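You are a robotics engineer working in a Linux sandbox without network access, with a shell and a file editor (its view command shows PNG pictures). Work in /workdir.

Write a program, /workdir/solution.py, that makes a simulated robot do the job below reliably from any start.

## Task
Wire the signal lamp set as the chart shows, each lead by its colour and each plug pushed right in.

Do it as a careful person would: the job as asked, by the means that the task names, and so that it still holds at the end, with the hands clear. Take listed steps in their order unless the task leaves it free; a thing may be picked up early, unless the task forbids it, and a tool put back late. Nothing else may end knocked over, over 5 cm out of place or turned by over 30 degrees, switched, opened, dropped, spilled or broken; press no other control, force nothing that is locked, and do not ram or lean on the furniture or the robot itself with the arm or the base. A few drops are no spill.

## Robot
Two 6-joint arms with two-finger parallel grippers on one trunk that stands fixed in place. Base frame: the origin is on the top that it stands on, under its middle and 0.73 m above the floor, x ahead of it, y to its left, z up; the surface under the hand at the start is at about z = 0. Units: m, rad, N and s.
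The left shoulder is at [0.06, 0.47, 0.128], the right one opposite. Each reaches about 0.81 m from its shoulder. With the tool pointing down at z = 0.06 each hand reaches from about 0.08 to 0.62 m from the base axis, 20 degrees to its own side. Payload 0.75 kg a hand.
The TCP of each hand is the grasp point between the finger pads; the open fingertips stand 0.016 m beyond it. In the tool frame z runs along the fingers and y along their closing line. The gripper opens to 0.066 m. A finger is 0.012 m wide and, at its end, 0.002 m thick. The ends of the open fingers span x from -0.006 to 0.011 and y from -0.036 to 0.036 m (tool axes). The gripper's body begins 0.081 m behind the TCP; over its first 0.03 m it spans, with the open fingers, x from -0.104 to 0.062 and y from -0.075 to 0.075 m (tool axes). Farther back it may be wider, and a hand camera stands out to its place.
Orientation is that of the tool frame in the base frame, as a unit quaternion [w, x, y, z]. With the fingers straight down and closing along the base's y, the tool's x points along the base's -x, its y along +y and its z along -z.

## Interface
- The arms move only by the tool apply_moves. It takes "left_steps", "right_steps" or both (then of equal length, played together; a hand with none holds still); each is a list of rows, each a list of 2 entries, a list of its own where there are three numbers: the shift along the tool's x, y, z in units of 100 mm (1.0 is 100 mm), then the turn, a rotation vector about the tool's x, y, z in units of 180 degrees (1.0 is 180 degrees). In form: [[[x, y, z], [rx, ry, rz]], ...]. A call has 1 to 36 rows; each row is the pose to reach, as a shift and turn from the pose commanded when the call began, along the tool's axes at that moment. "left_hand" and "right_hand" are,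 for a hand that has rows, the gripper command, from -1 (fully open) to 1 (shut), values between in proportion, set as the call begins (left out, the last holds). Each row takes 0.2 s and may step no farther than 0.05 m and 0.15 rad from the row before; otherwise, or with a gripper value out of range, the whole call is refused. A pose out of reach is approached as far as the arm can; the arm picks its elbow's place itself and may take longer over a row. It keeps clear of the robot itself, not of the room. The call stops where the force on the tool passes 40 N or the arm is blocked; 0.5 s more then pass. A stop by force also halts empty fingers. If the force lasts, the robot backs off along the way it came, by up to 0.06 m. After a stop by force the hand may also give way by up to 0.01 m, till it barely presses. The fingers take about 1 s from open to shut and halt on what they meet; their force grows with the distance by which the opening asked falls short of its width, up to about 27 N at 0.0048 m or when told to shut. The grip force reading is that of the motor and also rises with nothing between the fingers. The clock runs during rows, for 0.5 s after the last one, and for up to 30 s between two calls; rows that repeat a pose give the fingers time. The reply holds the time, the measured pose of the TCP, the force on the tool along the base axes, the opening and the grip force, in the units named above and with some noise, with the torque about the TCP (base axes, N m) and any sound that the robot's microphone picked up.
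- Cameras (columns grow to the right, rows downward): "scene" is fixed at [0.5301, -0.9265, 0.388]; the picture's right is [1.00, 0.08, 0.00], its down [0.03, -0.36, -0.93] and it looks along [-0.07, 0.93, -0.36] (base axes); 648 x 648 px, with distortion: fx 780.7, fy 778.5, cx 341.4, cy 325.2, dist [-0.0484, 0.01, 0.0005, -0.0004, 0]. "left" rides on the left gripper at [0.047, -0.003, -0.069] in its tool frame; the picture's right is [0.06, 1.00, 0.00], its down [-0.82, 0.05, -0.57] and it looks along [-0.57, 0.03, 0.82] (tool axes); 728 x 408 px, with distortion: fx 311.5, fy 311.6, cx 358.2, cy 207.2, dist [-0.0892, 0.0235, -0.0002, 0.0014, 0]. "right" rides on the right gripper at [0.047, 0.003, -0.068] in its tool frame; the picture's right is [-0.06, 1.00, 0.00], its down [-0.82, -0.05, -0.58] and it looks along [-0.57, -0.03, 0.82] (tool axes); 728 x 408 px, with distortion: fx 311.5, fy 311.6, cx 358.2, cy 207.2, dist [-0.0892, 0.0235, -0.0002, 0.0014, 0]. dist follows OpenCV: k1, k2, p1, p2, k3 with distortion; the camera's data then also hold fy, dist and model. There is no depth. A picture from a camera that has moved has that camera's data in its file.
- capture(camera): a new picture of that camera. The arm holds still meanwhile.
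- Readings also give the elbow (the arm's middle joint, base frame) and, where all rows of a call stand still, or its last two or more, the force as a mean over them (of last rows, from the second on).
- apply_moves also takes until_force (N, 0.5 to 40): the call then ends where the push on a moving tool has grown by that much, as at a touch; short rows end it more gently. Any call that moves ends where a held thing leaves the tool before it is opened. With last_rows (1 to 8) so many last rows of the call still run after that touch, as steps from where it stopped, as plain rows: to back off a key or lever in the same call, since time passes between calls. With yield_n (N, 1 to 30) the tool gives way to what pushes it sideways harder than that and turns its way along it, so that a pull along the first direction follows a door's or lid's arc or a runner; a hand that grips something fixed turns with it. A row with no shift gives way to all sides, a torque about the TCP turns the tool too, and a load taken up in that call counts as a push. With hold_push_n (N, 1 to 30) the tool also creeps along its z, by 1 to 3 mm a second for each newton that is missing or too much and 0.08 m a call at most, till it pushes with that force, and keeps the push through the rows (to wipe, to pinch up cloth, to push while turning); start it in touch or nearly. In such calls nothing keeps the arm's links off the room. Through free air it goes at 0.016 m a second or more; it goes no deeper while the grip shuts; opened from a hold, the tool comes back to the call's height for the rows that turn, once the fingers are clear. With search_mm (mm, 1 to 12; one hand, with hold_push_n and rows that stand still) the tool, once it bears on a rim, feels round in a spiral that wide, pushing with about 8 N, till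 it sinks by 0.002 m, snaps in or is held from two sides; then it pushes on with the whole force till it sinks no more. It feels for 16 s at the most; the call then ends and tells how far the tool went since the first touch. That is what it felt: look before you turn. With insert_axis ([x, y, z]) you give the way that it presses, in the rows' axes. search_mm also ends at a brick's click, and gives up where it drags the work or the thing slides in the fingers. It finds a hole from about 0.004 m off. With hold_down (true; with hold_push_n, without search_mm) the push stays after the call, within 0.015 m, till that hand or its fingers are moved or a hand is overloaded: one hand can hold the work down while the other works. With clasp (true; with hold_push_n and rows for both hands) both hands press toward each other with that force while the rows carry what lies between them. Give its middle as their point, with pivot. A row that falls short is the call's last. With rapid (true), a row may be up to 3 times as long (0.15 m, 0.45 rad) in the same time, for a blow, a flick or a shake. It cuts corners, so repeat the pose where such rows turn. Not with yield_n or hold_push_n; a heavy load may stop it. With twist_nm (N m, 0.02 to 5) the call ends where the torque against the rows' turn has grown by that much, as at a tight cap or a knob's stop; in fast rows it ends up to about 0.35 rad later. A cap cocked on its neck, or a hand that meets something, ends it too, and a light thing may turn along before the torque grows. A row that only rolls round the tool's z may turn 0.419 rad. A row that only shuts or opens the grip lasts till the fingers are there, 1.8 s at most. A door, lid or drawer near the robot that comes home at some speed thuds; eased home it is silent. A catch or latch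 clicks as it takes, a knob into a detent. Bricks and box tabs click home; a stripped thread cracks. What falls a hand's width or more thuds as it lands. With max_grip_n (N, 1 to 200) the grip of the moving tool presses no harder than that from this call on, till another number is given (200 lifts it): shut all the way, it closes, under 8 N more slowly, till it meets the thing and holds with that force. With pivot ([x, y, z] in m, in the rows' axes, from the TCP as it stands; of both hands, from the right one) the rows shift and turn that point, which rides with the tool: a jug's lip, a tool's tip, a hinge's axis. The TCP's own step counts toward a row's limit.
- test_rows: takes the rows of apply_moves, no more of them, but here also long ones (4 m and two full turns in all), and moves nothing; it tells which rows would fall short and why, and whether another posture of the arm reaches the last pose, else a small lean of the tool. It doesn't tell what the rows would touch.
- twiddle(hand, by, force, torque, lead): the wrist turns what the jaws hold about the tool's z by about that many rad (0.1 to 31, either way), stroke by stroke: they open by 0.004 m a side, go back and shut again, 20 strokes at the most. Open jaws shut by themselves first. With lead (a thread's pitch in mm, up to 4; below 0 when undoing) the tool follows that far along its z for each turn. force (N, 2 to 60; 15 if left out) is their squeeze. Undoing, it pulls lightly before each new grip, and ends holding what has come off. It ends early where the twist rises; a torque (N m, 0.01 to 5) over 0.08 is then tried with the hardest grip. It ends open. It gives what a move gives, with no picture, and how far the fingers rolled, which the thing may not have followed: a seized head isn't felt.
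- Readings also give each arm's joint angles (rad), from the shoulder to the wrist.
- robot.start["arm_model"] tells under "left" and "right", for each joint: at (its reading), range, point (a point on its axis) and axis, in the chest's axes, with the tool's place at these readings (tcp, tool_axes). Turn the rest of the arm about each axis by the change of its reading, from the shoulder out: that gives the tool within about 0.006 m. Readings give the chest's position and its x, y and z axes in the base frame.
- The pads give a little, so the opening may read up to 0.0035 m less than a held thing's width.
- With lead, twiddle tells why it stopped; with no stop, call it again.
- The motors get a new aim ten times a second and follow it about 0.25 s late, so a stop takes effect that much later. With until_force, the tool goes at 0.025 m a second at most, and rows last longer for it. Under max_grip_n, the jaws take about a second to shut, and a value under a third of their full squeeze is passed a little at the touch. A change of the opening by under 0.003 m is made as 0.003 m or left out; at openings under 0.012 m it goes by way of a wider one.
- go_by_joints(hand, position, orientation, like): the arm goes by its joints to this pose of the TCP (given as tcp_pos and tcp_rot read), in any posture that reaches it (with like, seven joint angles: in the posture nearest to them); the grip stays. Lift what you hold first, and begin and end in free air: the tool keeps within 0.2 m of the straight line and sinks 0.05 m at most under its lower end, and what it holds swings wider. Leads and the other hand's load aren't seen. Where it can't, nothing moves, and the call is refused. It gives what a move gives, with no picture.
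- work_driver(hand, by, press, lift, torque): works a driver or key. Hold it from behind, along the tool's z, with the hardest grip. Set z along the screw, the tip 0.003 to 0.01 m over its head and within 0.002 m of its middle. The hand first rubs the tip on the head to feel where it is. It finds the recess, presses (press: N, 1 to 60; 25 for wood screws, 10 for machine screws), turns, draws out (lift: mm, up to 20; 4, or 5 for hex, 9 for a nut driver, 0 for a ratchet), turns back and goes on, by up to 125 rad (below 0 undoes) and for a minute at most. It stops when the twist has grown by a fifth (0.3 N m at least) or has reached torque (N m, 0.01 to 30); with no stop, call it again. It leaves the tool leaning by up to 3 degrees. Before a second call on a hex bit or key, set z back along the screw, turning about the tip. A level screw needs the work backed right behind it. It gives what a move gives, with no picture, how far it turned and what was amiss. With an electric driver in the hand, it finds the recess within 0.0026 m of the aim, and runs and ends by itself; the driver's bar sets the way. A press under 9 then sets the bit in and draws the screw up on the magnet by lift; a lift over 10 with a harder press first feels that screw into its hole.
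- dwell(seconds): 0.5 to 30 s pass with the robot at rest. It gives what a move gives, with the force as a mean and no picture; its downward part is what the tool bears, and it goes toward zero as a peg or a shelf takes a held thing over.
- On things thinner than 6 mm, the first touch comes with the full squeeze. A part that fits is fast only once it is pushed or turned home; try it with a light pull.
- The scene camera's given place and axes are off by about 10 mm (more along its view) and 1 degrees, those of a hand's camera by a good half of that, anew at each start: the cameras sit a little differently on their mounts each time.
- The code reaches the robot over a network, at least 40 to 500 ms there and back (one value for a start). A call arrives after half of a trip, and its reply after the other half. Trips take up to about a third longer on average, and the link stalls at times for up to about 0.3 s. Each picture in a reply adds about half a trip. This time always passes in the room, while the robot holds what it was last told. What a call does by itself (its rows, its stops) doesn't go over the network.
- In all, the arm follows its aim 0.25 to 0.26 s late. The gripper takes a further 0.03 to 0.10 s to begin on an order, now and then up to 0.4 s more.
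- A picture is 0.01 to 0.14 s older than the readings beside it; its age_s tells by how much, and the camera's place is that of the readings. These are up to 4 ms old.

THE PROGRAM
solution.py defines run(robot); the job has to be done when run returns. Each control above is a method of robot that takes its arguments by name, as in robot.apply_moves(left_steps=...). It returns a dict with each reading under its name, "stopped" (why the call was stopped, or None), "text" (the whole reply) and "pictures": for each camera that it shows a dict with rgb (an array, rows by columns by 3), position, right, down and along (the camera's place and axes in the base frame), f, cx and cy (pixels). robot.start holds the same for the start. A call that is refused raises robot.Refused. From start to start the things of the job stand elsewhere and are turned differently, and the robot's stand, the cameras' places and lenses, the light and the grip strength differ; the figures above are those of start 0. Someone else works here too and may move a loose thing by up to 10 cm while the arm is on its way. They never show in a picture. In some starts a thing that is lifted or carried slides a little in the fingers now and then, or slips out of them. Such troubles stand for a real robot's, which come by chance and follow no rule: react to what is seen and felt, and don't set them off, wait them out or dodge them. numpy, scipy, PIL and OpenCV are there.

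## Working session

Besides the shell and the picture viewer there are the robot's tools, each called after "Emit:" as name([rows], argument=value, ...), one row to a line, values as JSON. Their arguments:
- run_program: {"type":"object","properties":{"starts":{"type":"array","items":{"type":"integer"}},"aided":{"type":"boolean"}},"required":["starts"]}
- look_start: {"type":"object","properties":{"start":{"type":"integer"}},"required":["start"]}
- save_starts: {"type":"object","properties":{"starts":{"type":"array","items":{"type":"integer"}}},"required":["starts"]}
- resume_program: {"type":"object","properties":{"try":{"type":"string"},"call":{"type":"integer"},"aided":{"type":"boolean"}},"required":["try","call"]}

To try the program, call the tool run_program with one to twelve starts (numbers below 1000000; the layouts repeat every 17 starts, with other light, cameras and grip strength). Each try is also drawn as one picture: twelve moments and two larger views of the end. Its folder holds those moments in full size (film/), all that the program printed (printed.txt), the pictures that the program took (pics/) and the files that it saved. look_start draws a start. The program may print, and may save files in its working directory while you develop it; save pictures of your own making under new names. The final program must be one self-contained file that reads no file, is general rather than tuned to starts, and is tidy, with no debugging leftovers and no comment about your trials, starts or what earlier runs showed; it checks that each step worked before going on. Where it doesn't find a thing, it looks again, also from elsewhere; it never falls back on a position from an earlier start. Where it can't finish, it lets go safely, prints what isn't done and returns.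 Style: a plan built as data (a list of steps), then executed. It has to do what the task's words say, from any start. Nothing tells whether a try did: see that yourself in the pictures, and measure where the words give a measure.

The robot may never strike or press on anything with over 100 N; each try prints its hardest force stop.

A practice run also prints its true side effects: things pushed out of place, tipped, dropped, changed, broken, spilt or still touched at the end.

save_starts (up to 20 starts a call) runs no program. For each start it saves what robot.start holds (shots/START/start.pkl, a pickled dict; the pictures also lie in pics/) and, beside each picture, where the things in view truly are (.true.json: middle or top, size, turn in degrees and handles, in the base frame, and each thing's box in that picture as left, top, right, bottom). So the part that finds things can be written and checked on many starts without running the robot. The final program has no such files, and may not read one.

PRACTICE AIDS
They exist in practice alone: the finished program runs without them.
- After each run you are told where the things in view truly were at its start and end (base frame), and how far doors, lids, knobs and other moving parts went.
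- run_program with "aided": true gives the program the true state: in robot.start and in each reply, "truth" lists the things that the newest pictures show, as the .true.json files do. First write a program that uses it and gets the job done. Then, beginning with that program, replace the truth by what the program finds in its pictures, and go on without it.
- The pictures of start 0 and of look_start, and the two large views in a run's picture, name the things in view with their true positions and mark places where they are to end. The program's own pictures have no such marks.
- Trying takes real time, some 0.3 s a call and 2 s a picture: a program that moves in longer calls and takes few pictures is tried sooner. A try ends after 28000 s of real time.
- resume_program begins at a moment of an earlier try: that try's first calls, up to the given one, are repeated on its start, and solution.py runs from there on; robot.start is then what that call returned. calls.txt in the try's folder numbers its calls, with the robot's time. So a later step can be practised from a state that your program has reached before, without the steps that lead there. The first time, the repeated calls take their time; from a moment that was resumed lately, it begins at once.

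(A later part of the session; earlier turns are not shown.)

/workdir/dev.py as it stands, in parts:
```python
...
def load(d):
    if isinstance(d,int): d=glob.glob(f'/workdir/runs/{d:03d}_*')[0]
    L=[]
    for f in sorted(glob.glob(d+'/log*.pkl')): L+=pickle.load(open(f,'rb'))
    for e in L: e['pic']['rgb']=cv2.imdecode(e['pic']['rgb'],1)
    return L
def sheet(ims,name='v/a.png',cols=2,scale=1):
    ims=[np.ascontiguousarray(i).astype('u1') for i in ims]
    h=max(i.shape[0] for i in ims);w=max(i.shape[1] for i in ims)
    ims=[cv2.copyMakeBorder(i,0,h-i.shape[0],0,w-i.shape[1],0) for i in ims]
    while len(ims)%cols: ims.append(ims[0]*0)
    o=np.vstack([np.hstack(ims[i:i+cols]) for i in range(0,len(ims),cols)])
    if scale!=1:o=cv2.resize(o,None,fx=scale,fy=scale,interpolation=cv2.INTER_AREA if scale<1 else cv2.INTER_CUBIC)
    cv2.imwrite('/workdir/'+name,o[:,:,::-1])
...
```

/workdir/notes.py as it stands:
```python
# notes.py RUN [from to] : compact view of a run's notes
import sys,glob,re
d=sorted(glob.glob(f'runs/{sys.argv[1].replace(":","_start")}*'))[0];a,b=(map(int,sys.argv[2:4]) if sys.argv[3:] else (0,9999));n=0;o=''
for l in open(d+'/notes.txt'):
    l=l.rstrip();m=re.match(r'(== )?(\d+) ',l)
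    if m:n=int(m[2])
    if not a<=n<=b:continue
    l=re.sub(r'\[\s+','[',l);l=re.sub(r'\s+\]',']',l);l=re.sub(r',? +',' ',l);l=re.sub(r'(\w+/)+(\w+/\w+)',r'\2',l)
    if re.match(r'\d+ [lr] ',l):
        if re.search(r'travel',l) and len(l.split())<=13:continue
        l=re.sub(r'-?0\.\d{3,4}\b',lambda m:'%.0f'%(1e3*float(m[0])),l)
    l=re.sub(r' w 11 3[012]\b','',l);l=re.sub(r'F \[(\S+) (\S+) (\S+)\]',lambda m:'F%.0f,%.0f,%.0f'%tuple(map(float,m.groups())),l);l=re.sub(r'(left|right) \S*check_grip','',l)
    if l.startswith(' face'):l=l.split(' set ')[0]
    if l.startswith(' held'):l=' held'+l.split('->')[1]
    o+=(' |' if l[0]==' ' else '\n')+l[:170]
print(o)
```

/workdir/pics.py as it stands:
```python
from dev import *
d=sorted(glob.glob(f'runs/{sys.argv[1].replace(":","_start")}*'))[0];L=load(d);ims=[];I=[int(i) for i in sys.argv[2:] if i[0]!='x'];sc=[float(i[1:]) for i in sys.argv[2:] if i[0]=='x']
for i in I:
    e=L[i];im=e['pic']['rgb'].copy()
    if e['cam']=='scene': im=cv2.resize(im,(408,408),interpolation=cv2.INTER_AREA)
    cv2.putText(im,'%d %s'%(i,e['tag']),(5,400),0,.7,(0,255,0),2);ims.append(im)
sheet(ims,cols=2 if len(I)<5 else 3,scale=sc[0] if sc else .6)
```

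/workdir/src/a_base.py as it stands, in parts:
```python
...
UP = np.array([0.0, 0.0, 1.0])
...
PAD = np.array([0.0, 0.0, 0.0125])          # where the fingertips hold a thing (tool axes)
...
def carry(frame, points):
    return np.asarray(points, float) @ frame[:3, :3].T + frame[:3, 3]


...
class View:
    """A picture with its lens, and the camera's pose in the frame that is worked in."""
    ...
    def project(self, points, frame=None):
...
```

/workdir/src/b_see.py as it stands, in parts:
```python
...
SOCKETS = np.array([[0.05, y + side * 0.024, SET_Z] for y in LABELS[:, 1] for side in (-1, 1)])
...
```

View /workdir/runs/024_start3/film.png

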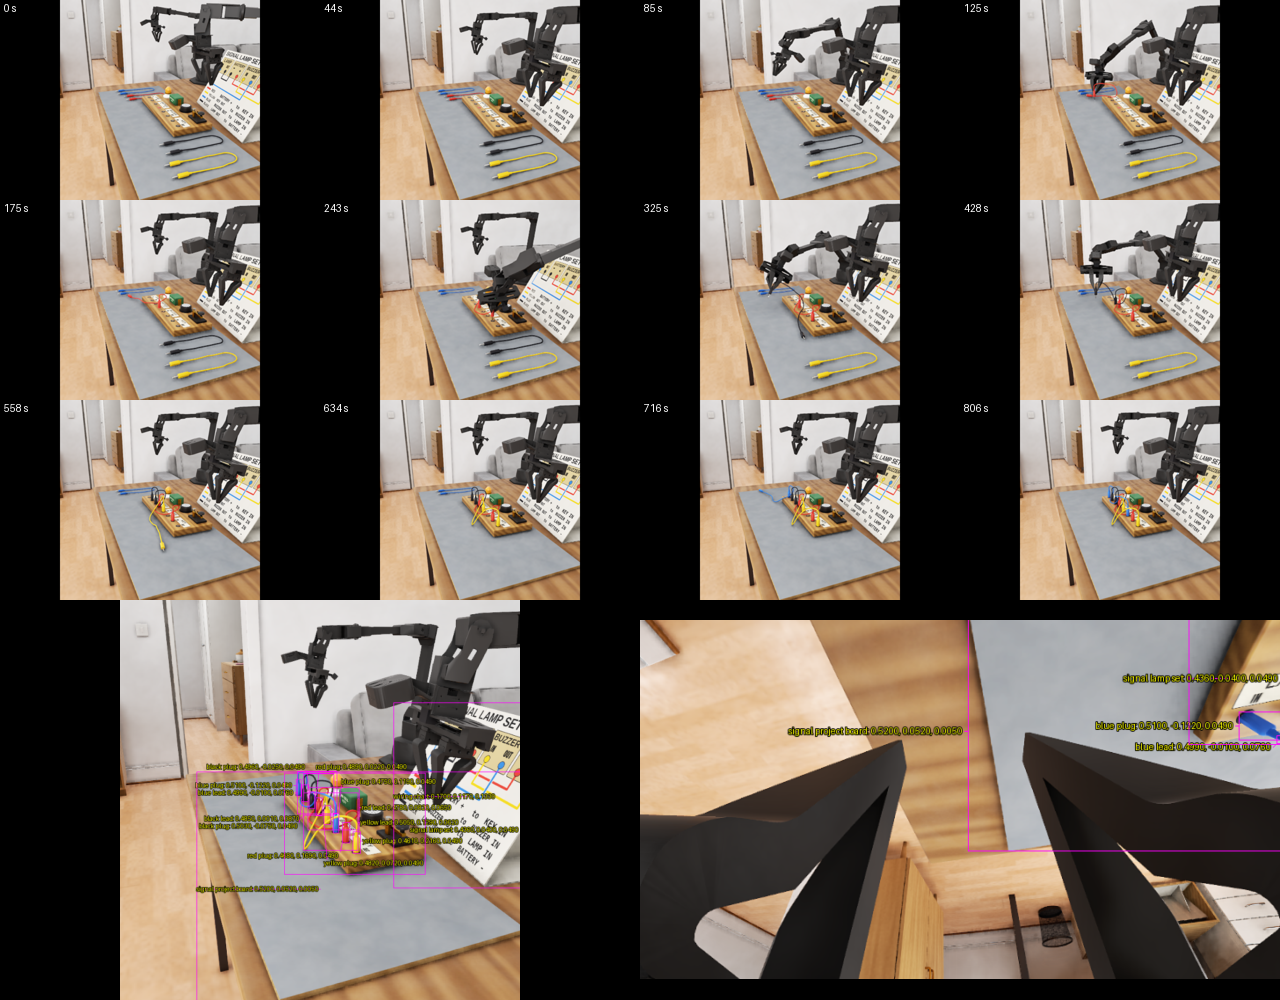

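```bash
cd /workdir && python notes.py 024:2 185 230; echo; python notes.py 024:12 171 202
```

```text
185 r park/travel 23 [419 -421 220] F5,1,1 w 24 0
== 185 pick black 1
186 PIC 41 scene seek/scene | black [-86 -37 16] h-54 s0.77
187 l board_views/travel 19 [296 61 206] F-3,7,-3 w 66 0
188 PIC 42 left seek/board_views | face 137/2 [0.2 -0.5 1.3] | black [-8 224 15] h49 s0.56
189 l board_views/travel 20 [470 411 203] F6,-1,2 w 66 0
190 PIC 43 left seek/board_views | black [95 202 16] h78 s0.69
191 l board_views/travel 5 [488 424 204] F-6,0,-3 w 66 0
192 PIC 44 left seek/board_views | black [94 200 16] h73 s0.62 | pick left 0.023 q [-21. 55. 86. 6. 60. 86.] lean 0
193 l pick/travel 29 [469 0.32 86] F0,0,2 w 32 0
194 PIC 45 left pick | black [92 200 17] h70 s0.71
195 l pick/pinch 6 [465 323 49] F-3,1,0 w 32 0
196 l settle/shift 7 [471 324 44] F-5,1,1 w 32 0 | off [3. 0.1 2.3]
197 l settle/shift 7 [468 324 41] F0,-1,2 w 32 0 | off [0. 1.1 -0.6]
198 l pick/pinch 5 [467 325 28] F0,-0,2 w 23 0
199 l pinch/shove 3 [465 324 25] F-3,1,1 w 23 0 | 3N [-2.4 1. -4.1]
200 l pinch/grip 1 [465 325 25] F-4,3,1 w 11 26
201 l pick 5 [462 323 99] F-0,0,-3 w 11 27
202 PIC 46  | held 22.2@52 d4.2 s0.84 | grip False err [-2.9 -0. -1.7] tilt 58/65 z0.095 tip [99.1 227.5 78.1]
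== 202 make_upright black 1
203 l hand_over/bring 19 [572 11 116] F-6,4,0 w 11 27
204 PIC 47  | held 23.5@62 d7.8 s1.00 | grip False err [1. 2.8 0.4] tilt 34/33 z0.109 tip [170.5 -119.8 85.8]
205 r make_upright/hand_over 27 [539 -33 144] F-4,-4,-0 w 44 0
206 PIC 48 right make_upright/hand_over | face 46/0 [-1.3 -1.4 -1.6]
207 r make_upright/hand_over 5 [551 -8 129] F-6,-4,-1 w 44 0
208 r settle/shift 7 [553 -4 126] F-6,-5,-0 w 44 0 | off [0.9 -0.8 1.2]
209 r settle/shift 7 [552 -2 127] F0,-0,2 w 44 0 | off [0.2 1.4 2.1]
210 r settle/shift 7 [551 -6 118] F2,2,1 w 44 0 | off [-1.5 -2.7 -6.3]
211 r hand_over/grip 1 [552 -7 119] F3,2,1 w 28 27
212 r hand_over/grip 1 [550 -7 117] F-1,-0,-1 w 45 0
213 r make_upright/hand_over 7 [517 -76 181] F6,5,0 w 45 0
!! the other hand missed the plug
214 l recover 3 [569 10 126] F-1,1,-4 w 11 28
215 r recover 3 [517 -76 181] F6,4,-0 w 45 0
216 r park/travel 25 [417 -422 223] F5,1,1 w 45 0
217 l overlook/travel 27 [391 160 243] F5,-4,2 w 11 27
218 PIC 49 left recover/overlook | face 225/9 [0.5 0.4 -0.]
== 218 pick black 1
== 218 make_upright black 1
219 l hand_over/bring 36 [574 13 124] F8,-5,-1 w 11 27
220 l hand_over/bring 5 [574 3 112] F8,-4,-2 w 11 27
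221 PIC 50  | held 23.5@62 d7.8 s1.00 | grip False err [1.1 3.7 0.2] tilt 30/30 z0.104 tip [168.2 -133.1 79.5]
222 r make_upright/hand_over 26 [537 -30 145] F-5,-6,-0 w 45 0
223 PIC 51 right make_upright/hand_over | face 42/2 [0.3 -0.5 0.3]
224 r make_upright/hand_over 5 [549 -11 130] F-6,-6,-1 w 45 0
225 r settle/shift 7 [551 -7 124] F-6,-6,-1 w 45 0 | off [0.2 0.4 0.4]
226 r hand_over/grip 1 [552 -6 124] F-6,-6,-0 w 34 26
227 r hand_over/grip 1 [553 -5 126] F-2,-1,0 w 45 0
228 r make_upright/hand_over 7 [509 -69 188] F4,3,-1 w 45 0
!! the other hand missed the plug
229 l recover 3 [571 2 134] F-0,0,-4 w 11 27
230 r recover 3 [508 -69 188] F4,3,-0 w 45 0


171 l pick/pinch 4 [559 198 28] F-2,1,0 w 23 0
172 l pinch/shove 3 [558 199 27] F-8,2,3 w 23 0 | 3N [-1.4 0.7 -2.]
173 l pinch/grip 1 [559 198 27] F-6,3,2
174 l pick 5 [556 199 98] F1,-1,-2
175 PIC 42  | held 22.9@80 d4.4 s0.81 | face 27/3 [-1.5 0.8 -0.1] | grip True err [0. 2.1 1.4] tilt 80/73 z0.09 tip [112.3 266.9 86.6]
== 175 make_upright black 1
176 l hand_over/bring 21 [572 41 111] F7,-4,-2
177 PIC 43  | held 23.7@79 d4.6 s0.88 | face 45/6 [2. 1.3 0.4] | grip True err [0.7 3.2 1.5] tilt 34/31 z0.104 tip [152.4 86. 81.7]
178 r make_upright/hand_over 27 [550 -13 144] F-8,-5,-1 w 45 0
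179 PIC 44 right make_upright/hand_over | face 42/1 [-0.3 0.1 0.4]
180 r make_upright/hand_over 5 [556 6 129] F-6,-5,0 w 45 0
181 r settle/shift 7 [563 13 124] F-8,-6,-1 w 45 0 | off [-0. -0.5 -1.5]
182 r settle/shift 7 [564 14 128] F-4,-2,0 w 45 0 | off [0.8 1.4 3.5]
183 r settle/shift 7 [562 13 122] F3,2,1 w 45 0 | off [-1.1 0.1 -2.7]
184 r hand_over/grip 1 [562 12 122] F4,3,2 w 17 32
185 r hand_over/grip 1 [562 13 122] F4,5,1 w 45 0
186 r make_upright/hand_over 7 [524 -55 186] F6,3,1 w 45 0
!! the other hand missed the plug
187 l recover 3 [567 42 130] F-0,-0,-3
188 r recover 3 [524 -55 186] F7,4,0 w 45 0
189 r park/travel 25 [409 -419 222] F4,1,2 w 45 0
190 l overlook/travel 33 [382 164 240] F3,-2,0
191 PIC 45 left recover/overlook | face 209/6 [0.6 1. 1.7]
== 191 pick black 1
== 191 make_upright black 1
192 l hand_over/bring 33 [570 38 112] F8,-4,-2
193 PIC 46  | held 24.7@80 d3.7 s0.86 | face 46/1 [0.7 1.2 0.1] | grip True err [-0.2 2.5 1.6] tilt 34/32 z0.104 tip [150.9 82.1 82.]
194 r make_upright/hand_over 27 [547 -20 141] F-7,-6,-1 w 45 0
195 PIC 47 right make_upright/hand_over | face 49/0 [0.5 -0.9 0.5]
196 r make_upright/hand_over 5 [557 2 131] F-7,-6,-1 w 45 0
197 r settle/shift 7 [562 8 126] F-7,-4,-0 w 45 0 | off [0.5 0.3 0.1]
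198 r hand_over/grip 1 [562 9 127] F-4,-3,1
199 l let_go/grip 1 [570 39 112] F7,-4,-2 w 40 0
200 l make_upright/hand_over 6 [543 132 152] F7,-3,-1 w 40 0
201 l park/travel 30 [411 415 222] F3,-1,0 w 40 0
202 PIC 48  | held 40.2@34 d4.0 s1.00 | face 44/0 [0.1 -1.3 1.] | grip True err [0.3 0. -0.2] tilt 33/33 z0.105 tip [152. 78.8 80.8]
== 202 plug_in black 1
```

```bash
cd /workdir && python pics.py 024:2 41 42 43 45 46 47 48 51 x0.6 && cp v/a.png v/b.png && python pics.py 024:12 43 44 x0.8
```

```text
(no output)
```

View /workdir/v/b.png

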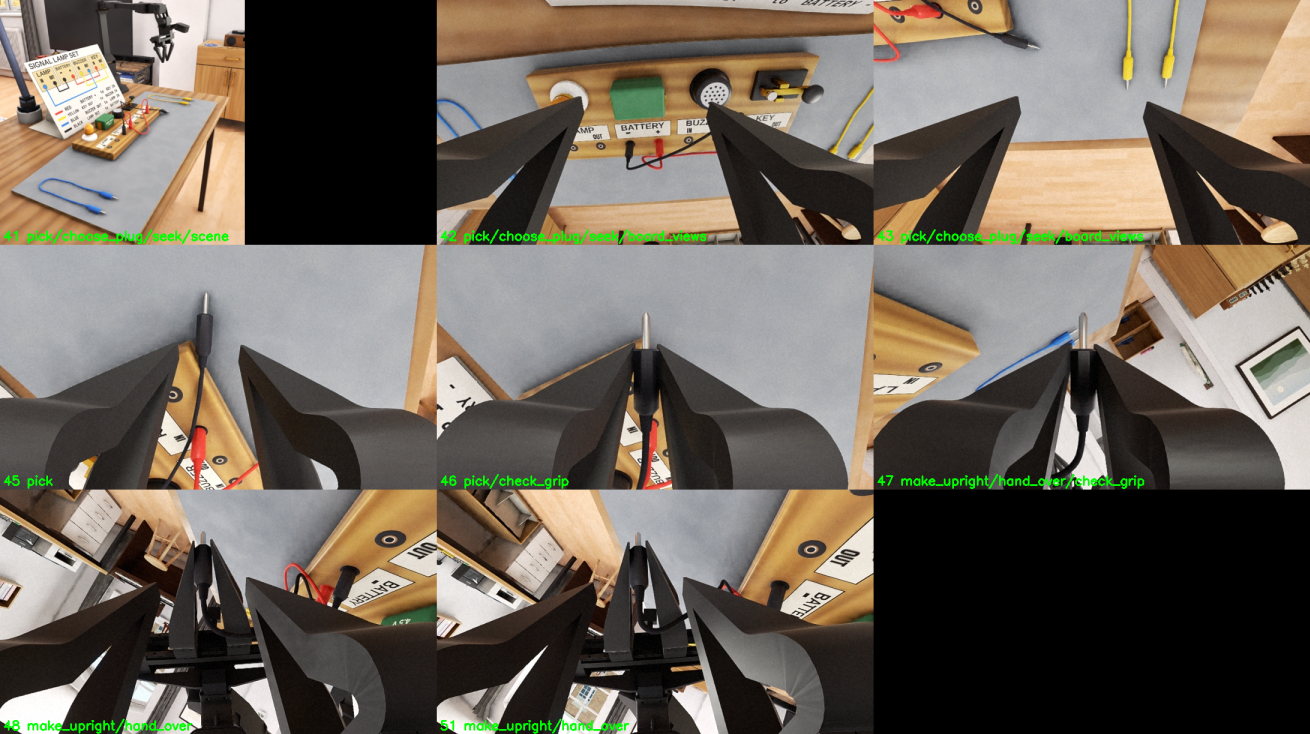

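View /workdir/v/a.png

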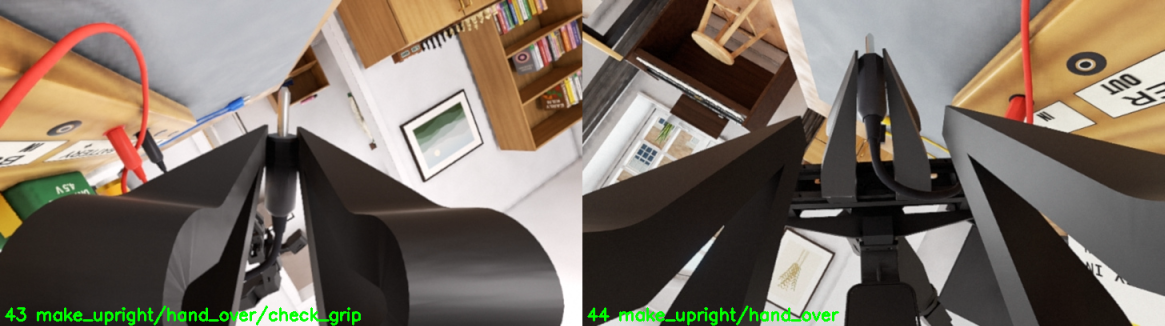

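```bash
cd /workdir && python notes.py 024:5 265 325; echo; python notes.py 024:6 35 131 | cut -c1-170
```

```text
265 PIC 63  | held 39.0@56 d1.3 s0.96 | grip False err [-12.2 8.7 2.2] tilt 90/90 z0.083 tip [170.8 353.7 85.2]
== 265 make_upright yellow 4
266 l swing/travel 33 [520 347 87] F1,0,2
267 l make_upright/swing 5 [519 349 64] F-0,-0,4
268 l swing/bear_down 8 [519 349 64] F-1,1,6 w 11 11
269 l swing/bear_down 6 [518 345 62] F-2,-2,6 w 11 11
270 l swing/bear_down 6 [517 342 60] F-2,-2,6 w 12 11
271 l swing/bear_down 6 [516 340 57] F-7,-2,5 w 12 12
272 l swing/grip 1 [516 339 57] F-5,-2,4
273 l make_upright/swing 4 [512 339 96] F-0,0,-3
274 PIC 64  | held 36.2@37 d1.0 s1.00 | grip False err [-12.5 7.6 2.3] tilt 6/5 z0.077 tip [107.2 360.9 51.]
== 274 plug_in yellow 4
275 l plug_in/bring 29 [582 16 89] F-7,8,-1
276 l plug_in/enter 10 [508 30 86] F7,-7,-1
277 PIC 65  | held 36.2@37 d1.0 s1.00 | face 65/6 [-2.6 7.7 0.5] | grip True err [-2. 0.6 1.9] tilt 1/1 z0.076 tip [56.5 33.8 49.4]
278 l plug_in/enter 3 [504 23 86] F7,-7,-1
279 PIC 66  | held 36.2@37 d1.0 s1.00 | face 57/5 [-0. 0.2 0.7] | grip True err [-1.7 0.2 1.8] tilt 1/1 z0.075 tip [51. 26.4 48.3]
280 l enter/shift 7 [503 24 83] F-2,3,1 | off [-0.1 0.4 2.3]
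281 l settle/shift 7 [504 21 80] F-5,7,-1 | off [0.4 -0.4 3.5]
282 l settle/shift 7 [504 0.02 78] F-2,4,2 | off [1. -1.8 1.6]
283 l enter/shove 3 [502 22 74] F5,-7,0 | 2N [-1.8 0.3 -1.1]
284 l enter/shove 3 [502 22 70] F-4,4,7 | 5N [-2.2 0.5 -4.5]
285 PIC 67  | held 35.1@29 d3.2 s0.80 | face 53/5 [-1. 0.3 0.9] | grip True err [-2.3 0.8 1.1] tilt 7/0 z0.06 tip [51.1 24.6 32.8]
286 l press_in/shove 3 [502 21 66] F0,-0,7 | 7N [-0.7 -0.1 26.4]
287 l press_in/shove 3 [502 21 65] F-3,2,11 | 9N [-0.6 -0.1 25.5]
288 l press_in/shove 3 [502 21 64] F-4,4,15 | 11N [-0.5 -0.3 24.8]
289 l press_in/shove 3 [502 21 64] F-1,2,16 | 13N [-0.5 -0.4 24.5]
290 l press_in/let_up 2 [502 20 64] F0,2,1
291 l let_go/grip 1 [502 20 64] F1,-0,0 w 20 0
== 291 push_home yellow 4
292 l settle/shift 7 [501 22 75] F6,-7,-2 w 20 0 | off [-0.9 1.3 -7.7]
293 l settle/shift 7 [502 20 87] F5,-6,-1 w 20 0 | off [0.5 -0.8 4.]
294 l push_home/grip 1 [502 20 88] F6,-6,-1 w 4 31
295 l press_in/shove 4 [501 21 88] F1,-1,16 w 4 31 | 13N [-0.9 0.5 48.8]
296 l press_in/shove 3 [501 21 88] F-3,4,18 w 4 31 | 17N [-1.3 0.8 48.5]
297 l press_in/shove 3 [501 20 87] F-4,7,21 w 4 31 | 20N [-1.6 0.5 48.1]
298 l press_in/shove 3 [501 21 86] F-1,3,23 w 4 31 | 23N [-1.6 1. 46.7]
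299 l press_in/shove 3 [498 22 82] F-1,3,23 w 5 31 | 24N [-3. 1.2 42.2]
300 l press_in/shove 3 [498 21 79] F-8,8,26 w 5 31 | 25N [-4.7 2.1 38.7]
301 l press_in/let_up 3 [498 21 78] F-1,0,-0 w 5 31
302 l let_go/grip 1 [497 21 78] F3,-3,-0 w 24 0
303 l push_home 5 [463 32 126] F5,-7,1 w 24 0
!! the plug did not snap home
304 l recover 3 [463 32 126] F5,-7,0 w 24 0
305 l park/travel 21 [402 422 215] F4,-1,1 w 24 0
306 r recover 3 [414 -411 221] F4,1,0 w 24 0
307 l overlook/travel 15 [383 172 232] F-4,4,-3 w 24 0
308 PIC 68 left recover/overlook | face 100/0 [0.5 -1.2 0.5]
== 308 pick yellow 4
== 308 make_upright yellow 4
== 308 plug_in yellow 4
== 308 push_home yellow 4
309 l return_to/travel 15 [505 17 106] F1,-0,1 w 32 0
310 PIC 69 left push_home/return_to
311 l settle/shift 7 [502 19 84] F-1,1,1 w 32 0 | off [0.3 0.5 -1.2]
312 l push_home/grip 1 [501 19 84] F2,-1,1 w 5 31
313 l press_in/shove 3 [501 19 84] F-2,1,15 w 5 31 | 13N [-0.2 0.1 42.3]
314 l press_in/shove 3 [501 19 84] F3,-0,19 w 5 31 | 17N [-0.5 0.1 42.3]
315 l press_in/shove 3 [501 19 84] F-4,3,20 w 5 31 | 20N [-0.5 0.2 42.4]
316 l press_in/shove 3 [500 19 84] F-2,1,24 w 5 31 | 23N [-0.7 -0.1 42.2]
317 l press_in/shove 3 [500 20 84] F2,-3,25 w 5 31 | 24N [-0.5 0.5 41.9]
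318 l press_in/shove 3 [500 20 84] F-6,5,26 w 5 31 | 25N [-1.6 1.8 41.7]
319 l press_in/shove 3 [500 20 81] F-5,4,26 w 5 32 | 27N [-1.2 1.3 38.7]
320 l press_in/shove 3 [500 20 80] F-6,6,27 w 6 31 | 27N [-0.3 0.6 38.]
321 l press_in/shove 3 [501 19 80] F-9,9,28 w 6 30 | 27N [-1.4 2. 37.7]
322 l press_in/shove 3 [500 19 80] F-6,7,30 w 6 32 | 30N [-0.7 1. 37.8]
323 l press_in/let_up 3 [500 19 0.08] F-1,2,1 w 6 31
324 l let_go/grip 1 [499 20 80] F0,-1,0 w 24 0
325 l push_home 5 [475 36 127] F7,-6,0 w 24 0
!! the plug did not snap home


35 PIC 13  | held 39.2@65 d1.0 s1.00 | grip False err [-1.3 -0.3 1.2] tilt 89/90 z0.083 tip [147.3 -239.7 83.9]
== 35 make_upright red 3
36 r swing/travel 32 [534 -306 93] F0,-0,3 w 11 33
37 r make_upright/swing 6 [531 -306 68] F1,0,2 w 11 34
38 r swing/bear_down 8 [532 -306 65] F1,0,5 w 11 11
39 r swing/bear_down 6 [530 -302 63] F-1,3,6 w 11 12
40 r swing/bear_down 6 [528 -298 59] F-5,2,4 w 11 12
41 r swing/bear_down 6 [530 -298 56] F-5,2,4 w 11 12
42 r swing/grip 1 [530 -298 56] F-5,2,4 w 11 33
43 r make_upright/swing 4 [526 -299 96] F-0,-1,-4 w 11 34
44 PIC 14  | held 37.1@48 d0.2 s0.98 | face 78/2 [-1.6 2. -2.3] | grip True err [0.4 -1.8 2.] tilt 19/18 z0.076 tip [107.3 -242.6 51.]
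45 r swing/travel 13 [523 -300 83] F1,0,1 w 11 34
46 r make_upright/swing 5 [525 -307 63] F-1,0,1
47 r swing/bear_down 8 [526 -307 62] F1,1,5 w 11 12
48 r swing/bear_down 6 [525 -306 60] F-2,2,6 w 11 12
49 r swing/bear_down 6 [524 -304 58] F-4,2,4 w 11 11
50 r swing/bear_down 6 [525 -302 56] F-5,1,5 w 11 11
51 r swing/grip 1 [525 -302 56] F-2,-0,8 w 11 33
52 r make_upright/swing 4 [522 -303 91] F-1,0,-4 w 11 33
53 PIC 15  | held 35.9@40 d0.0 s0.96 | face 75/3 [-0.3 1.1 -0.8] | grip True err [0.7 -1.9 2.] tilt 9/8 z0.073 tip [106.9 -242.6 46.8]
== 53 plug_in red 3
54 r plug_in/bring 20 [557 -95 100] F1,-1,1 w 11 33
55 r plug_in/enter 11 [477 -105 98] F5,3,-0 w 11 33
56 PIC 16  | held 35.6@34 d1.7 s0.96 | face 56/19 [1.3 0.5 2.2] | grip True err [0.1 -1.7 0.8] tilt 6/1 z0.081 tip [49.3 -34.5 53.4]
57 r plug_in/enter 4 [477 -98 94] F-6,-4,-1 w 11 33
58 PIC 17  | held 35.7@36 d1.4 s0.94 | face 50/12 [0.1 -1. 1.3] | grip True err [-0. -0.9 0.7] tilt 2/6 z0.077 tip [47.8 -30.6 49.2]
59 r enter/shift 7 [480 -94 87] F-5,-4,0 w 11 33 | off [-0.3 0. -1.1]
60 r settle/shift 7 [481 -92 85] F-5,-4,-0 | off [1.2 -0.4 0.7]
61 r settle/shift 7 [479 -92 83] F0,-1,1 w 11 33 | off [-0.8 -0.5 -1.1]
62 r enter/shove 3 [481 -91 82] F-5,-3,2 w 11 33 | 2N [0.9 0.7 -0.5]
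63 r enter/shove 3 [480 -92 0.08] F2,1,2 w 11 33 | 5N [-0.2 0.2 -2.4]
64 PIC 18  | held 35.7@35 d1.5 s0.92 | face 31/7 [-0.3 -0.1 -0.4] | grip True err [-0.3 -1.1 0.5] tilt 2/6 z0.063 tip [50.2 -24.7 35.1]
65 r plug_in/enter 4 [479 -95 92] F6,5,-1
66 PIC 19  | held 35.3@31 d2.7 s0.89 | face 50/16 [0.1 -0.3 0.3] | grip True err [-0.8 -1.3 0.9] tilt 5/3 z0.075 tip [51. -24.3 47.5]
67 r enter/shift 7 [477 -96 87] F1,1,1 w 11 33 | off [-0.9 0.5 -0.3]
68 r settle/shift 7 [479 -95 86] F-5,-3,-0 w 11 33 | off [1.1 0. 2.6]
69 r settle/shift 7 [478 -95 84] F-0,-0,2 w 11 33 | off [0.2 -0.2 0.]
70 r enter/shove 3 [477 -96 83] F-2,-1,2 w 11 33 | 2N [-1.2 -1.5 0.9]
71 r enter/shove 3 [478 -96 83] F-7,-5,6 w 11 33 | 5N [-1.1 -1.4 1.]
72 PIC 20  | held 34.8@29 d3.5 s0.93 | face 34/7 [-0.3 0.8 -0.4] | grip True err [-0.5 -2.8 2.] tilt 6/4 z0.065 tip [49.3 -26.6 38.6]
73 r plug_in/enter 4 [479 -101 90] F-6,-4,-1 w 11 33
74 PIC 21  | held 35.3@32 d2.6 s0.91 | face 43/12 [0.2 -0.1 -0.1] | grip True err [-0.7 -2. 1.5] tilt 2/9 z0.073 tip [49.4 -34.3 46.]
75 r enter/shift 7 [479 -92 88] F-5,-4,-0 w 11 33 | off [-0.9 1.2 0.6]
76 r settle/shift 7 [481 -91 82] F-6,-4,-0 w 11 33 | off [0.2 0.9 -1.3]
77 r settle/shift 7 [480 -92 82] F6,4,-0 | off [-0.3 -0.6 -1.7]
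78 r enter/shove 3 [480 -91 81] F-5,-2,1 w 11 33 | 2N [0. 0.7 -0.6]
79 r enter/shove 3 [480 -91 79] F2,4,3 w 11 33 | 5N [0.2 1. -2.2]
80 PIC 22  | held 35.6@35 d1.8 s0.88 | face 31/5 [-0.2 -0.5 0.3] | grip True err [-0. -1.1 0.9] tilt 4/9 z0.062 tip [50.2 -24.6 34.4]
81 r plug_in/enter 4 [480 -94 94] F6,5,-1 w 11 33
82 PIC 23  | held 35.0@31 d3.0 s0.87 | face 50/14 [0.3 -0.3 0.1] | grip True err [-0.8 -1.6 0.8] tilt 2/7 z0.077 tip [51.4 -25.2 49.3]
83 r enter/shift 7 [479 -96 89] F2,1,2 w 11 33 | off [0.1 -0.7 1.5]
84 r settle/shift 7 [480 -94 85] F-5,-4,-0 w 11 33 | off [0.8 -1.5 1.1]
85 r settle/shift 7 [480 -92 82] F-4,-4,-1 w 11 33 | off [0. 1. -1.2]
86 r enter/shove 3 [479 -93 82] F1,1,2 w 11 33 | 2N [-0.6 0.2 0.9]
87 r enter/shove 3 [479 -92 83] F-5,-2,5 w 11 33 | 5N [-0.7 0.3 0.9]
88 PIC 24  | held 35.4@33 d2.2 s0.89 | face 31/6 [-0.2 0.3 0.1] | grip True err [-0.1 -1.2 1.1] tilt 2/8 z0.065 tip [49.4 -25.9 37.6]
89 r plug_in/enter 4 [476 -98 88] F-0,1,-2 w 11 33
90 PIC 25  | held 35.6@34 d1.7 s0.94 | face 40/11 [-0.1 0.1 -0.4] | grip True err [-0.4 -0.9 0.7] tilt 5/10 z0.071 tip [45.8 -33. 43.3]
91 r enter/shift 7 [482 -94 92] F-6,-3,0 w 11 33 | off [2.2 -0.7 3.9]
92 r settle/shift 7 [480 -0.09 83] F-6,-4,1 w 11 33 | off [-0.8 0.8 -0.5]
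93 r settle/shift 7 [480 -90 85] F-4,-2,-1 w 11 33 | off [-0.8 1.2 0.8]
94 r enter/shove 3 [481 -91 84] F0,1,2 w 11 33 | 2N [1. 0. 1.9]
95 r enter/shove 3 [480 -91 81] F2,2,4 w 11 33 | 5N [-0.1 -0.3 -0.6]
96 PIC 26  | held 35.4@32 d2.2 s0.91 | face 31/6 [-0.3 -0.3 0.] | grip True err [0.1 -1.6 1.] tilt 3/9 z0.064 tip [50.4 -24.4 36.5]
!! the pin did not find the socket
97 l recover 3 [414 415 221] F4,-1,2 w 66 0
98 r recover 4 [0.48 -92 125] F2,0,-3 w 11 33
99 r overlook/travel 20 [380 -177 240] F6,4,2 w 11 33
100 PIC 27 right recover/overlook | face 244/5 [-0.6 -1.2 1.]
== 100 pick red 3
== 100 make_upright red 3
== 100 plug_in red 3
101 r plug_in/bring 28 [557 -93 93] F9,5,0 w 11 33
102 r plug_in/enter 11 [478 -106 102] F6,3,-1
103 PIC 28  | held 35.6@34 d1.8 s0.89 | face 112/12 [0.8 -0.1 -0.3] | grip True err [-0.6 -0.9 1.3] tilt 1/4 z0.088 tip [51.5 -35.9 60.8]
104 r plug_in/enter 4 [476 -99 91] F-4,-4,-1 w 11 33
105 PIC 29  | held 35.6@32 d2.0 s0.84 | face 81/8 [0. 0.2 0.2] | grip True err [-1. -1.1 0.7] tilt 1/6 z0.077 tip [47.4 -29.6 49.2]
106 r enter/shift 7 [479 -97 84] F-4,-4,1 | off [0. -0.5 -0.8]
107 r settle/shift 7 [479 -94 81] F-5,-4,0 w 11 33 | off [-0. 0.4 -0.5]
108 r enter/shove 3 [480 -93 80] F-2,-1,1 w 11 33 | 2N [1. 1.6 0.8]
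109 r enter/shove 3 [479 -93 79] F4,4,4 w 11 33 | 5N [0.1 1. -0.6]
110 PIC 30  | held 35.8@36 d1.2 s0.87 | face 52/3 [0. 0.1 -0.1] | grip True err [-0.5 -0.3 0.8] tilt 3/6 z0.064 tip [49.5 -25.2 36.4]
111 r plug_in/enter 4 [478 -97 87] F4,4,-2 w 11 34
112 PIC 31  | held 35.9@40 d0.2 s0.90 | face 76/5 [0.1 -0.2 -0.2] | grip True err [0.2 -0. 1.] tilt 7/6 z0.072 tip [47.3 -29.9 44.7]
113 r enter/shift 7 [480 -95 88] F-5,-4,0 w 11 33 | off [0.1 -0.6 2.8]
114 r settle/shift 7 [482 -93 82] F-4,-4,0 w 11 33 | off [1. -0.9 1.2]
115 r settle/shift 7 [482 -92 80] F-5,-4,0 w 11 33 | off [0.8 -0.4 -0.9]
116 r enter/shove 3 [482 -91 80] F-1,-2,3 w 11 34 | 2N [2. 0.7 1.1]
117 r enter/shove 3 [482 -91 80] F5,3,4 w 11 34 | 5N [2. 0.6 1.]
118 PIC 32  | held 35.9@40 d0.2 s0.90 | face 57/0 [-0. 0.3 -0.] | grip True err [-0.2 -0.8 1.2] tilt 7/6 z0.065 tip [52. -24.5 38.]
119 r plug_in/enter 5 [477 -96 90] F5,3,0 w 11 34
120 PIC 33  | held 35.7@39 d0.7 s0.92 | face 108/12 [-0.1 0.1 0.3] | grip True err [-0.3 -0.1 0.8] tilt 2/2 z0.076 tip [50.2 -26.1 48.3]
121 r enter/shift 7 [477 -97 86] F2,2,1 w 11 33 | off [0.4 -0.5 1.2]
122 r settle/shift 7 [478 -95 81] F-4,-3,2 | off [0.3 -0.4 0.7]
123 r enter/shove 3 [477 -96 79] F-3,-3,1 w 11 33 | 2N [-0.2 -2. 0.]
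124 r enter/shove 3 [477 -95 75] F-4,-4,4 w 11 33 | 5N [-0.8 -1. -3.9]
125 PIC 34  | held 35.4@31 d2.2 s0.93 | face 58/1 [0.1 0.7 0.2] | grip True err [-1.1 -1.1 0.4] tilt 8/1 z0.061 tip [50.8 -23.4 33.2]
126 r press_in/shove 3 [477 -94 70] F-3,-1,6 w 11 33 | 7N [-0.7 -0.8 26.3]
127 r press_in/shove 3 [478 -94 68] F-6,-5,13 w 11 33 | 9N [-0.3 -0.2 25.]
128 r press_in/shove 3 [478 -94 68] F-6,-4,15 w 11 33 | 11N [-0.3 0.1 24.7]
129 r press_in/shove 3 [478 -94 68] F-5,-4,17 w 11 33 | 13N [-0.1 0.3 24.5]
130 r press_in/let_up 2 [478 -94 67] F1,2,-0
131 r let_go/grip 1 [478 -95 67] F1,-0,-1 w 20 0
== 131 push_home red 3
```

```bash
cd /workdir && python pics.py 024:5 65 66 67 69 x0.9 && cp v/a.png v/b.png && python pics.py 024:6 17 18 21 22 x0.9; cat > setpath.py <<'E'
import sys,pickle,glob,numpy as np
d=sorted(glob.glob(f'runs/{sys.argv[1].replace(":","_start")}*'))[0]
L=pickle.load(open(d+'/log.pkl','rb'));last=None
for i,e in enumerate(L):
    for x in e['truth'] or []:
        if x['name']=='signal lamp set':
            v=np.r_[np.array(x['centre'][:2])*1e3,x['yaw']]
            if last is None or np.abs(v-last).max()>0.9: print(e['n'],i,e['tag'],v); last=v
E
python setpath.py 024:5
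```

```text
1 0 init/__init__/__init__ [458. -33.  99.]
219 54 make_upright/hand_over/check_grip [454. -27. 100.]
```

View /workdir/v/b.png

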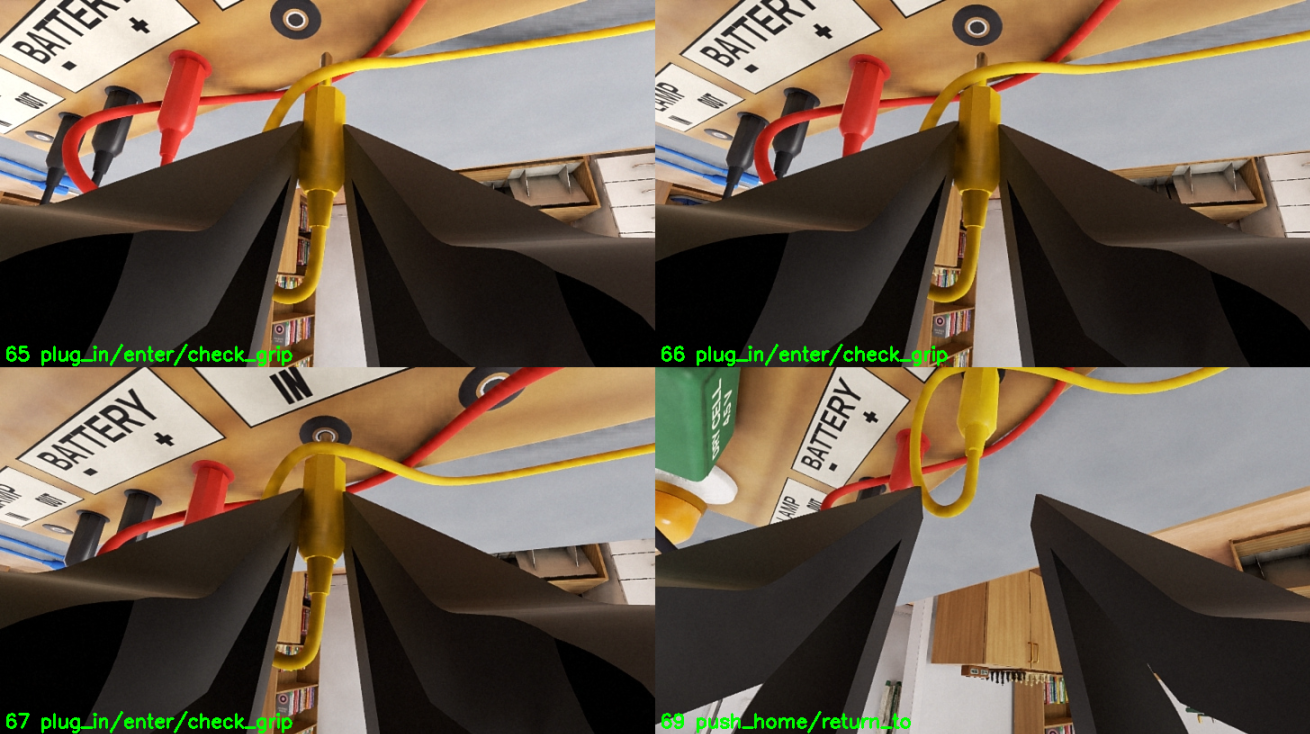

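View /workdir/v/a.png

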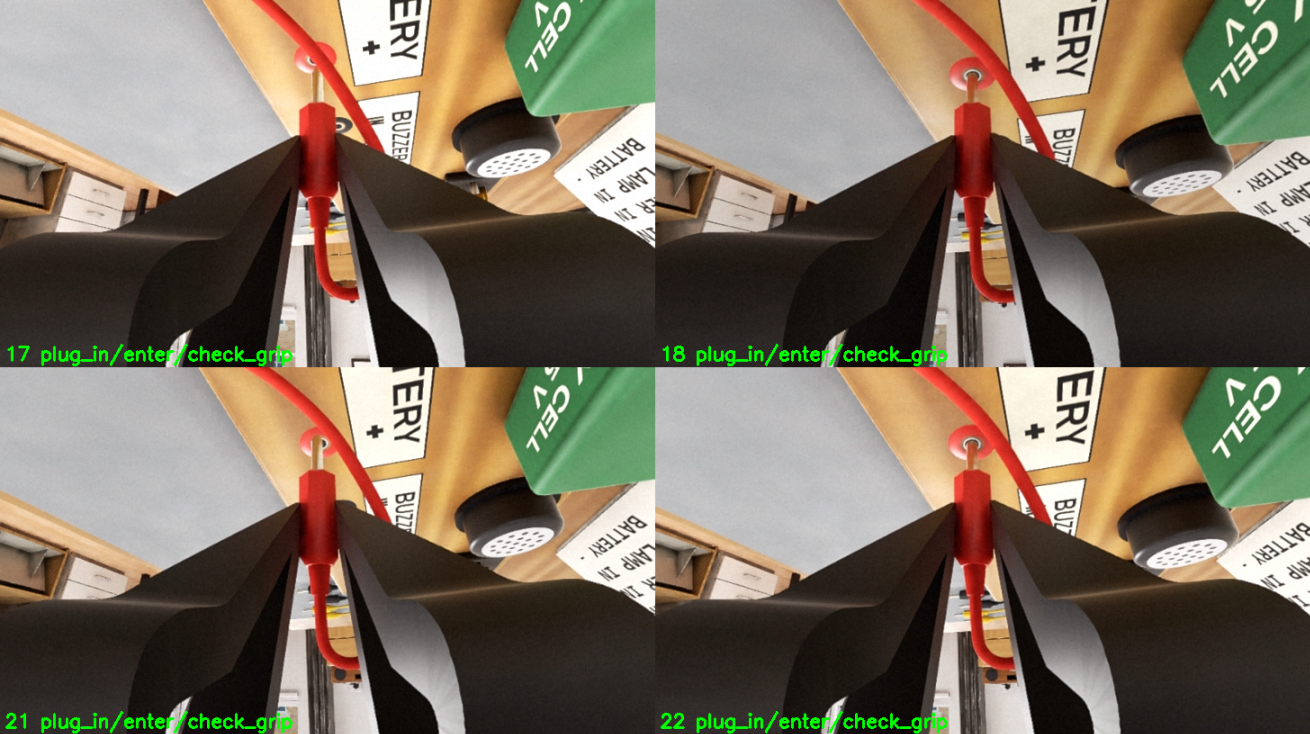

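```bash
cd /workdir && cat dev.py | head -70; cat pics.py; cat t_held.py | head -40; python - <<'E'
import pickle
L=pickle.load(open('/workdir/runs/024_start6/log.pkl','rb'))
print([x for x in L[17]['truth'] if x['name'] in('red plug','red lead')])
E
```

```text
import glob,pickle,sys,json
for f in sorted(glob.glob('/workdir/src/[a-w]_*.py')): exec(open(f).read())
np.set_printoptions(precision=4,suppress=True,linewidth=200)
def load(d):
    if isinstance(d,int): d=glob.glob(f'/workdir/runs/{d:03d}_*')[0]
    L=[]
    for f in sorted(glob.glob(d+'/log*.pkl')): L+=pickle.load(open(f,'rb'))
    for e in L: e['pic']['rgb']=cv2.imdecode(e['pic']['rgb'],1)
    return L
def sheet(ims,name='v/a.png',cols=2,scale=1):
    ims=[np.ascontiguousarray(i).astype('u1') for i in ims]
    h=max(i.shape[0] for i in ims);w=max(i.shape[1] for i in ims)
    ims=[cv2.copyMakeBorder(i,0,h-i.shape[0],0,w-i.shape[1],0) for i in ims]
    while len(ims)%cols: ims.append(ims[0]*0)
    o=np.vstack([np.hstack(ims[i:i+cols]) for i in range(0,len(ims),cols)])
    if scale!=1:o=cv2.resize(o,None,fx=scale,fy=scale,interpolation=cv2.INTER_AREA if scale<1 else cv2.INTER_CUBIC)
    cv2.imwrite('/workdir/'+name,o[:,:,::-1])
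def draw(im,v,plug,z=1,col=(0,255,0)):
    (p,n),seen,fits,_=plug.dbg
    for a,b,s,f in zip(p,n,seen,fits):cv2.line(im,tuple(((a+.5)*z-.5).clip(-99,9999).round().astype(int)),tuple(((a+.5)*z-.5+4*b).clip(-99,9999).round().astype(int)),col if f else (255,0,255) if s else (0,0,255))
def crop(v,plug,z=3,w=110,h=140):
    im=cv2.resize(v.rgb,None,fx=z,fy=z,interpolation=cv2.INTER_CUBIC).clip(0,255).astype('u1');draw(im,v,plug,z)
    c=v.project(plug.at(.027));return cv2.getRectSubPix(im,(int(w*z),int(h*z)),tuple(float(round(x*z)) for x in c))
def things(s):
    T={}
    for f in glob.glob(f'/workdir/shots/{s%17}/pics/*.true.json'):
        for t in json.load(open(f))['things']: T[t['name']]=t
    return T
def frame_of(t): return pose([*t['centre'][:2],0],turn([0,0,np.radians(t['yaw']-90)]))
def shot(s): return pickle.load(open(f'/workdir/shots/{s}/start.pkl','rb'))
def dots(v,pts,im=None,col=(0,255,0)):
    im=v.rgb.clip(0,255).astype('u1') if im is None else im
    for p in v.project(pts):cv2.circle(im,tuple(p.clip(-9,999).round().astype(int)),0,col,-1)
    return im
from dev import *
d=sorted(glob.glob(f'runs/{sys.argv[1].replace(":","_start")}*'))[0];L=load(d);ims=[];I=[int(i) for i in sys.argv[2:] if i[0]!='x'];sc=[float(i[1:]) for i in sys.argv[2:] if i[0]=='x']
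for i in I:
    e=L[i];im=e['pic']['rgb'].copy()
    if e['cam']=='scene': im=cv2.resize(im,(408,408),interpolation=cv2.INTER_AREA)
    cv2.putText(im,'%d %s'%(i,e['tag']),(5,400),0,.7,(0,255,0),2);ims.append(im)
sheet(ims,cols=2 if len(I)<5 else 3,scale=sc[0] if sc else .6)
from dev import *
import time
ims=[]
for spec in sys.argv[1:]:
    r,c,I=spec.split(':');L=load(glob.glob(f'runs/{r}*')[0])
    for i in map(int,I.split(',')):
        e=L[i]
        if np.ndim(e['mount'])<2:e['mount']=load(8)[7]['mount']
        v=View(e['pic'],e['mount']);hide_fingers(v,e['mount'],e['width'])
        x=Plug(*e["held"]) if e.get("held") else gripped(.03,30);x=gripped(x.from_tip(PAD),x.angle)
        t=time.time();p=find_held(v,c,x);t=time.time()-t
        if e.get('tool') is None or np.ndim(e['tool'])<2:e['tool']=camera_pose(e['pic'])@inverse(e['given'])
        o='';e.setdefault('set',frame_of(things(1)['signal lamp set']))
        if e.get('set') is not None:
            w=View(e['pic'],e['tool']@e['mount']);w.clear=v.clear.copy();hide_plug(w,p.moved(e['tool']));s=best_sighting([fit_face(w,SET_FACE,e['set'],.004)]) or find_face(w,SET_FACE,slid(e['set'],span(.024,.006),span(.024,.006),span(.07,.035)))
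            T={t['name']:t for t in e['truth'] or []}
            if s:
                q=p.moved(inverse(s.frame)@e['tool']);o='tip %s tilt %.1f'%((q.at(0)*1e3).round(1),angle_between(q.axis,-UP))
                if 'signal lamp set' in T:
                    q=q.moved(frame_of(T['signal lamp set']));u=min([t for t in e['truth'] if t['name']==c+' plug'],key=lambda t:np.linalg.norm(t['centre']-q.middle));o+='/%d err %s'%(u['tilt'],((q.at(.0285)-u['centre'])*1e3).round(1))
        print(r,i,'%.1f@%.0f -> %.1f@%.1f d%.1f s%.2f roll%.0f t%.1f'%(x.from_tip(PAD)*1e3,x.angle,p.from_tip(PAD)*1e3,p.angle,p.depth*1e3,p.score,np.degrees(p.dbg[3][5]),t),o)
        v.rgb[v.clear<.5,2]+=40;ims.append(crop(v,p,3,70,200))
sheet(ims,cols=min(len(ims),7))
[{'name': 'red lead', 'centre': [0.501, -0.174, 0.052], 'corners': [[0.455, -0.079, 0.108], [0.531, -0.331, 0.015], [0.531, -0.331, 0.015], [0.47, -0.078, 0.125]], 'top_z': 0.125}, {'name': 'red plug', 'centre': [0.532, -0.357, 0.015], 'size': [0.012, 0.012, 0.057], 'yaw': -177.0, 'tilt': 90, 'foot_top_z': [0.007, 0.024]}, {'name': 'red plug', 'centre': [0.475, -0.088, 0.077], 'size': [0.012, 0.012, 0.057], 'yaw': -13.0, 'tilt': 6, 'foot_top_z': [0.048, 0.106]}]
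```

```bash
cd /workdir && cat > entries.py <<'E'
# usage: entries.py RUN [starts] : picture just before each first press, one row per start
from dev import *
import re
ims=[]
for d in sorted(glob.glob(f'runs/{sys.argv[1]}_*')):
    if sys.argv[2:] and d.split('start')[1] not in sys.argv[2:]: continue
    L=load(d);row={}
    for i,e in enumerate(L):
        if 'enter' in e['tag'] and e.get('filled'):
            k=list(e['filled'])[-1];v=View(e['pic'],e['tool']@e['mount']);p=carry(e['set'],SOCKETS[k])
            if np.linalg.norm((p-carry(e['tool'],PAD))[:2])<.01:
                c=v.project(p+.012*UP);im=cv2.getRectSubPix(e['pic']['rgb'],(220,200),tuple(map(float,c)));cv2.putText(im,'%s:%d p%d'%(d.split('start')[1],k,i),(3,195),0,.55,(0,255,0),2);row[k]=im
    ims+=list(row.values())+[np.zeros((9,9,3))]*(8-len(row))
sheet(ims,cols=8,scale=.85)
E
python entries.py 024
```

```text
(no output)
```

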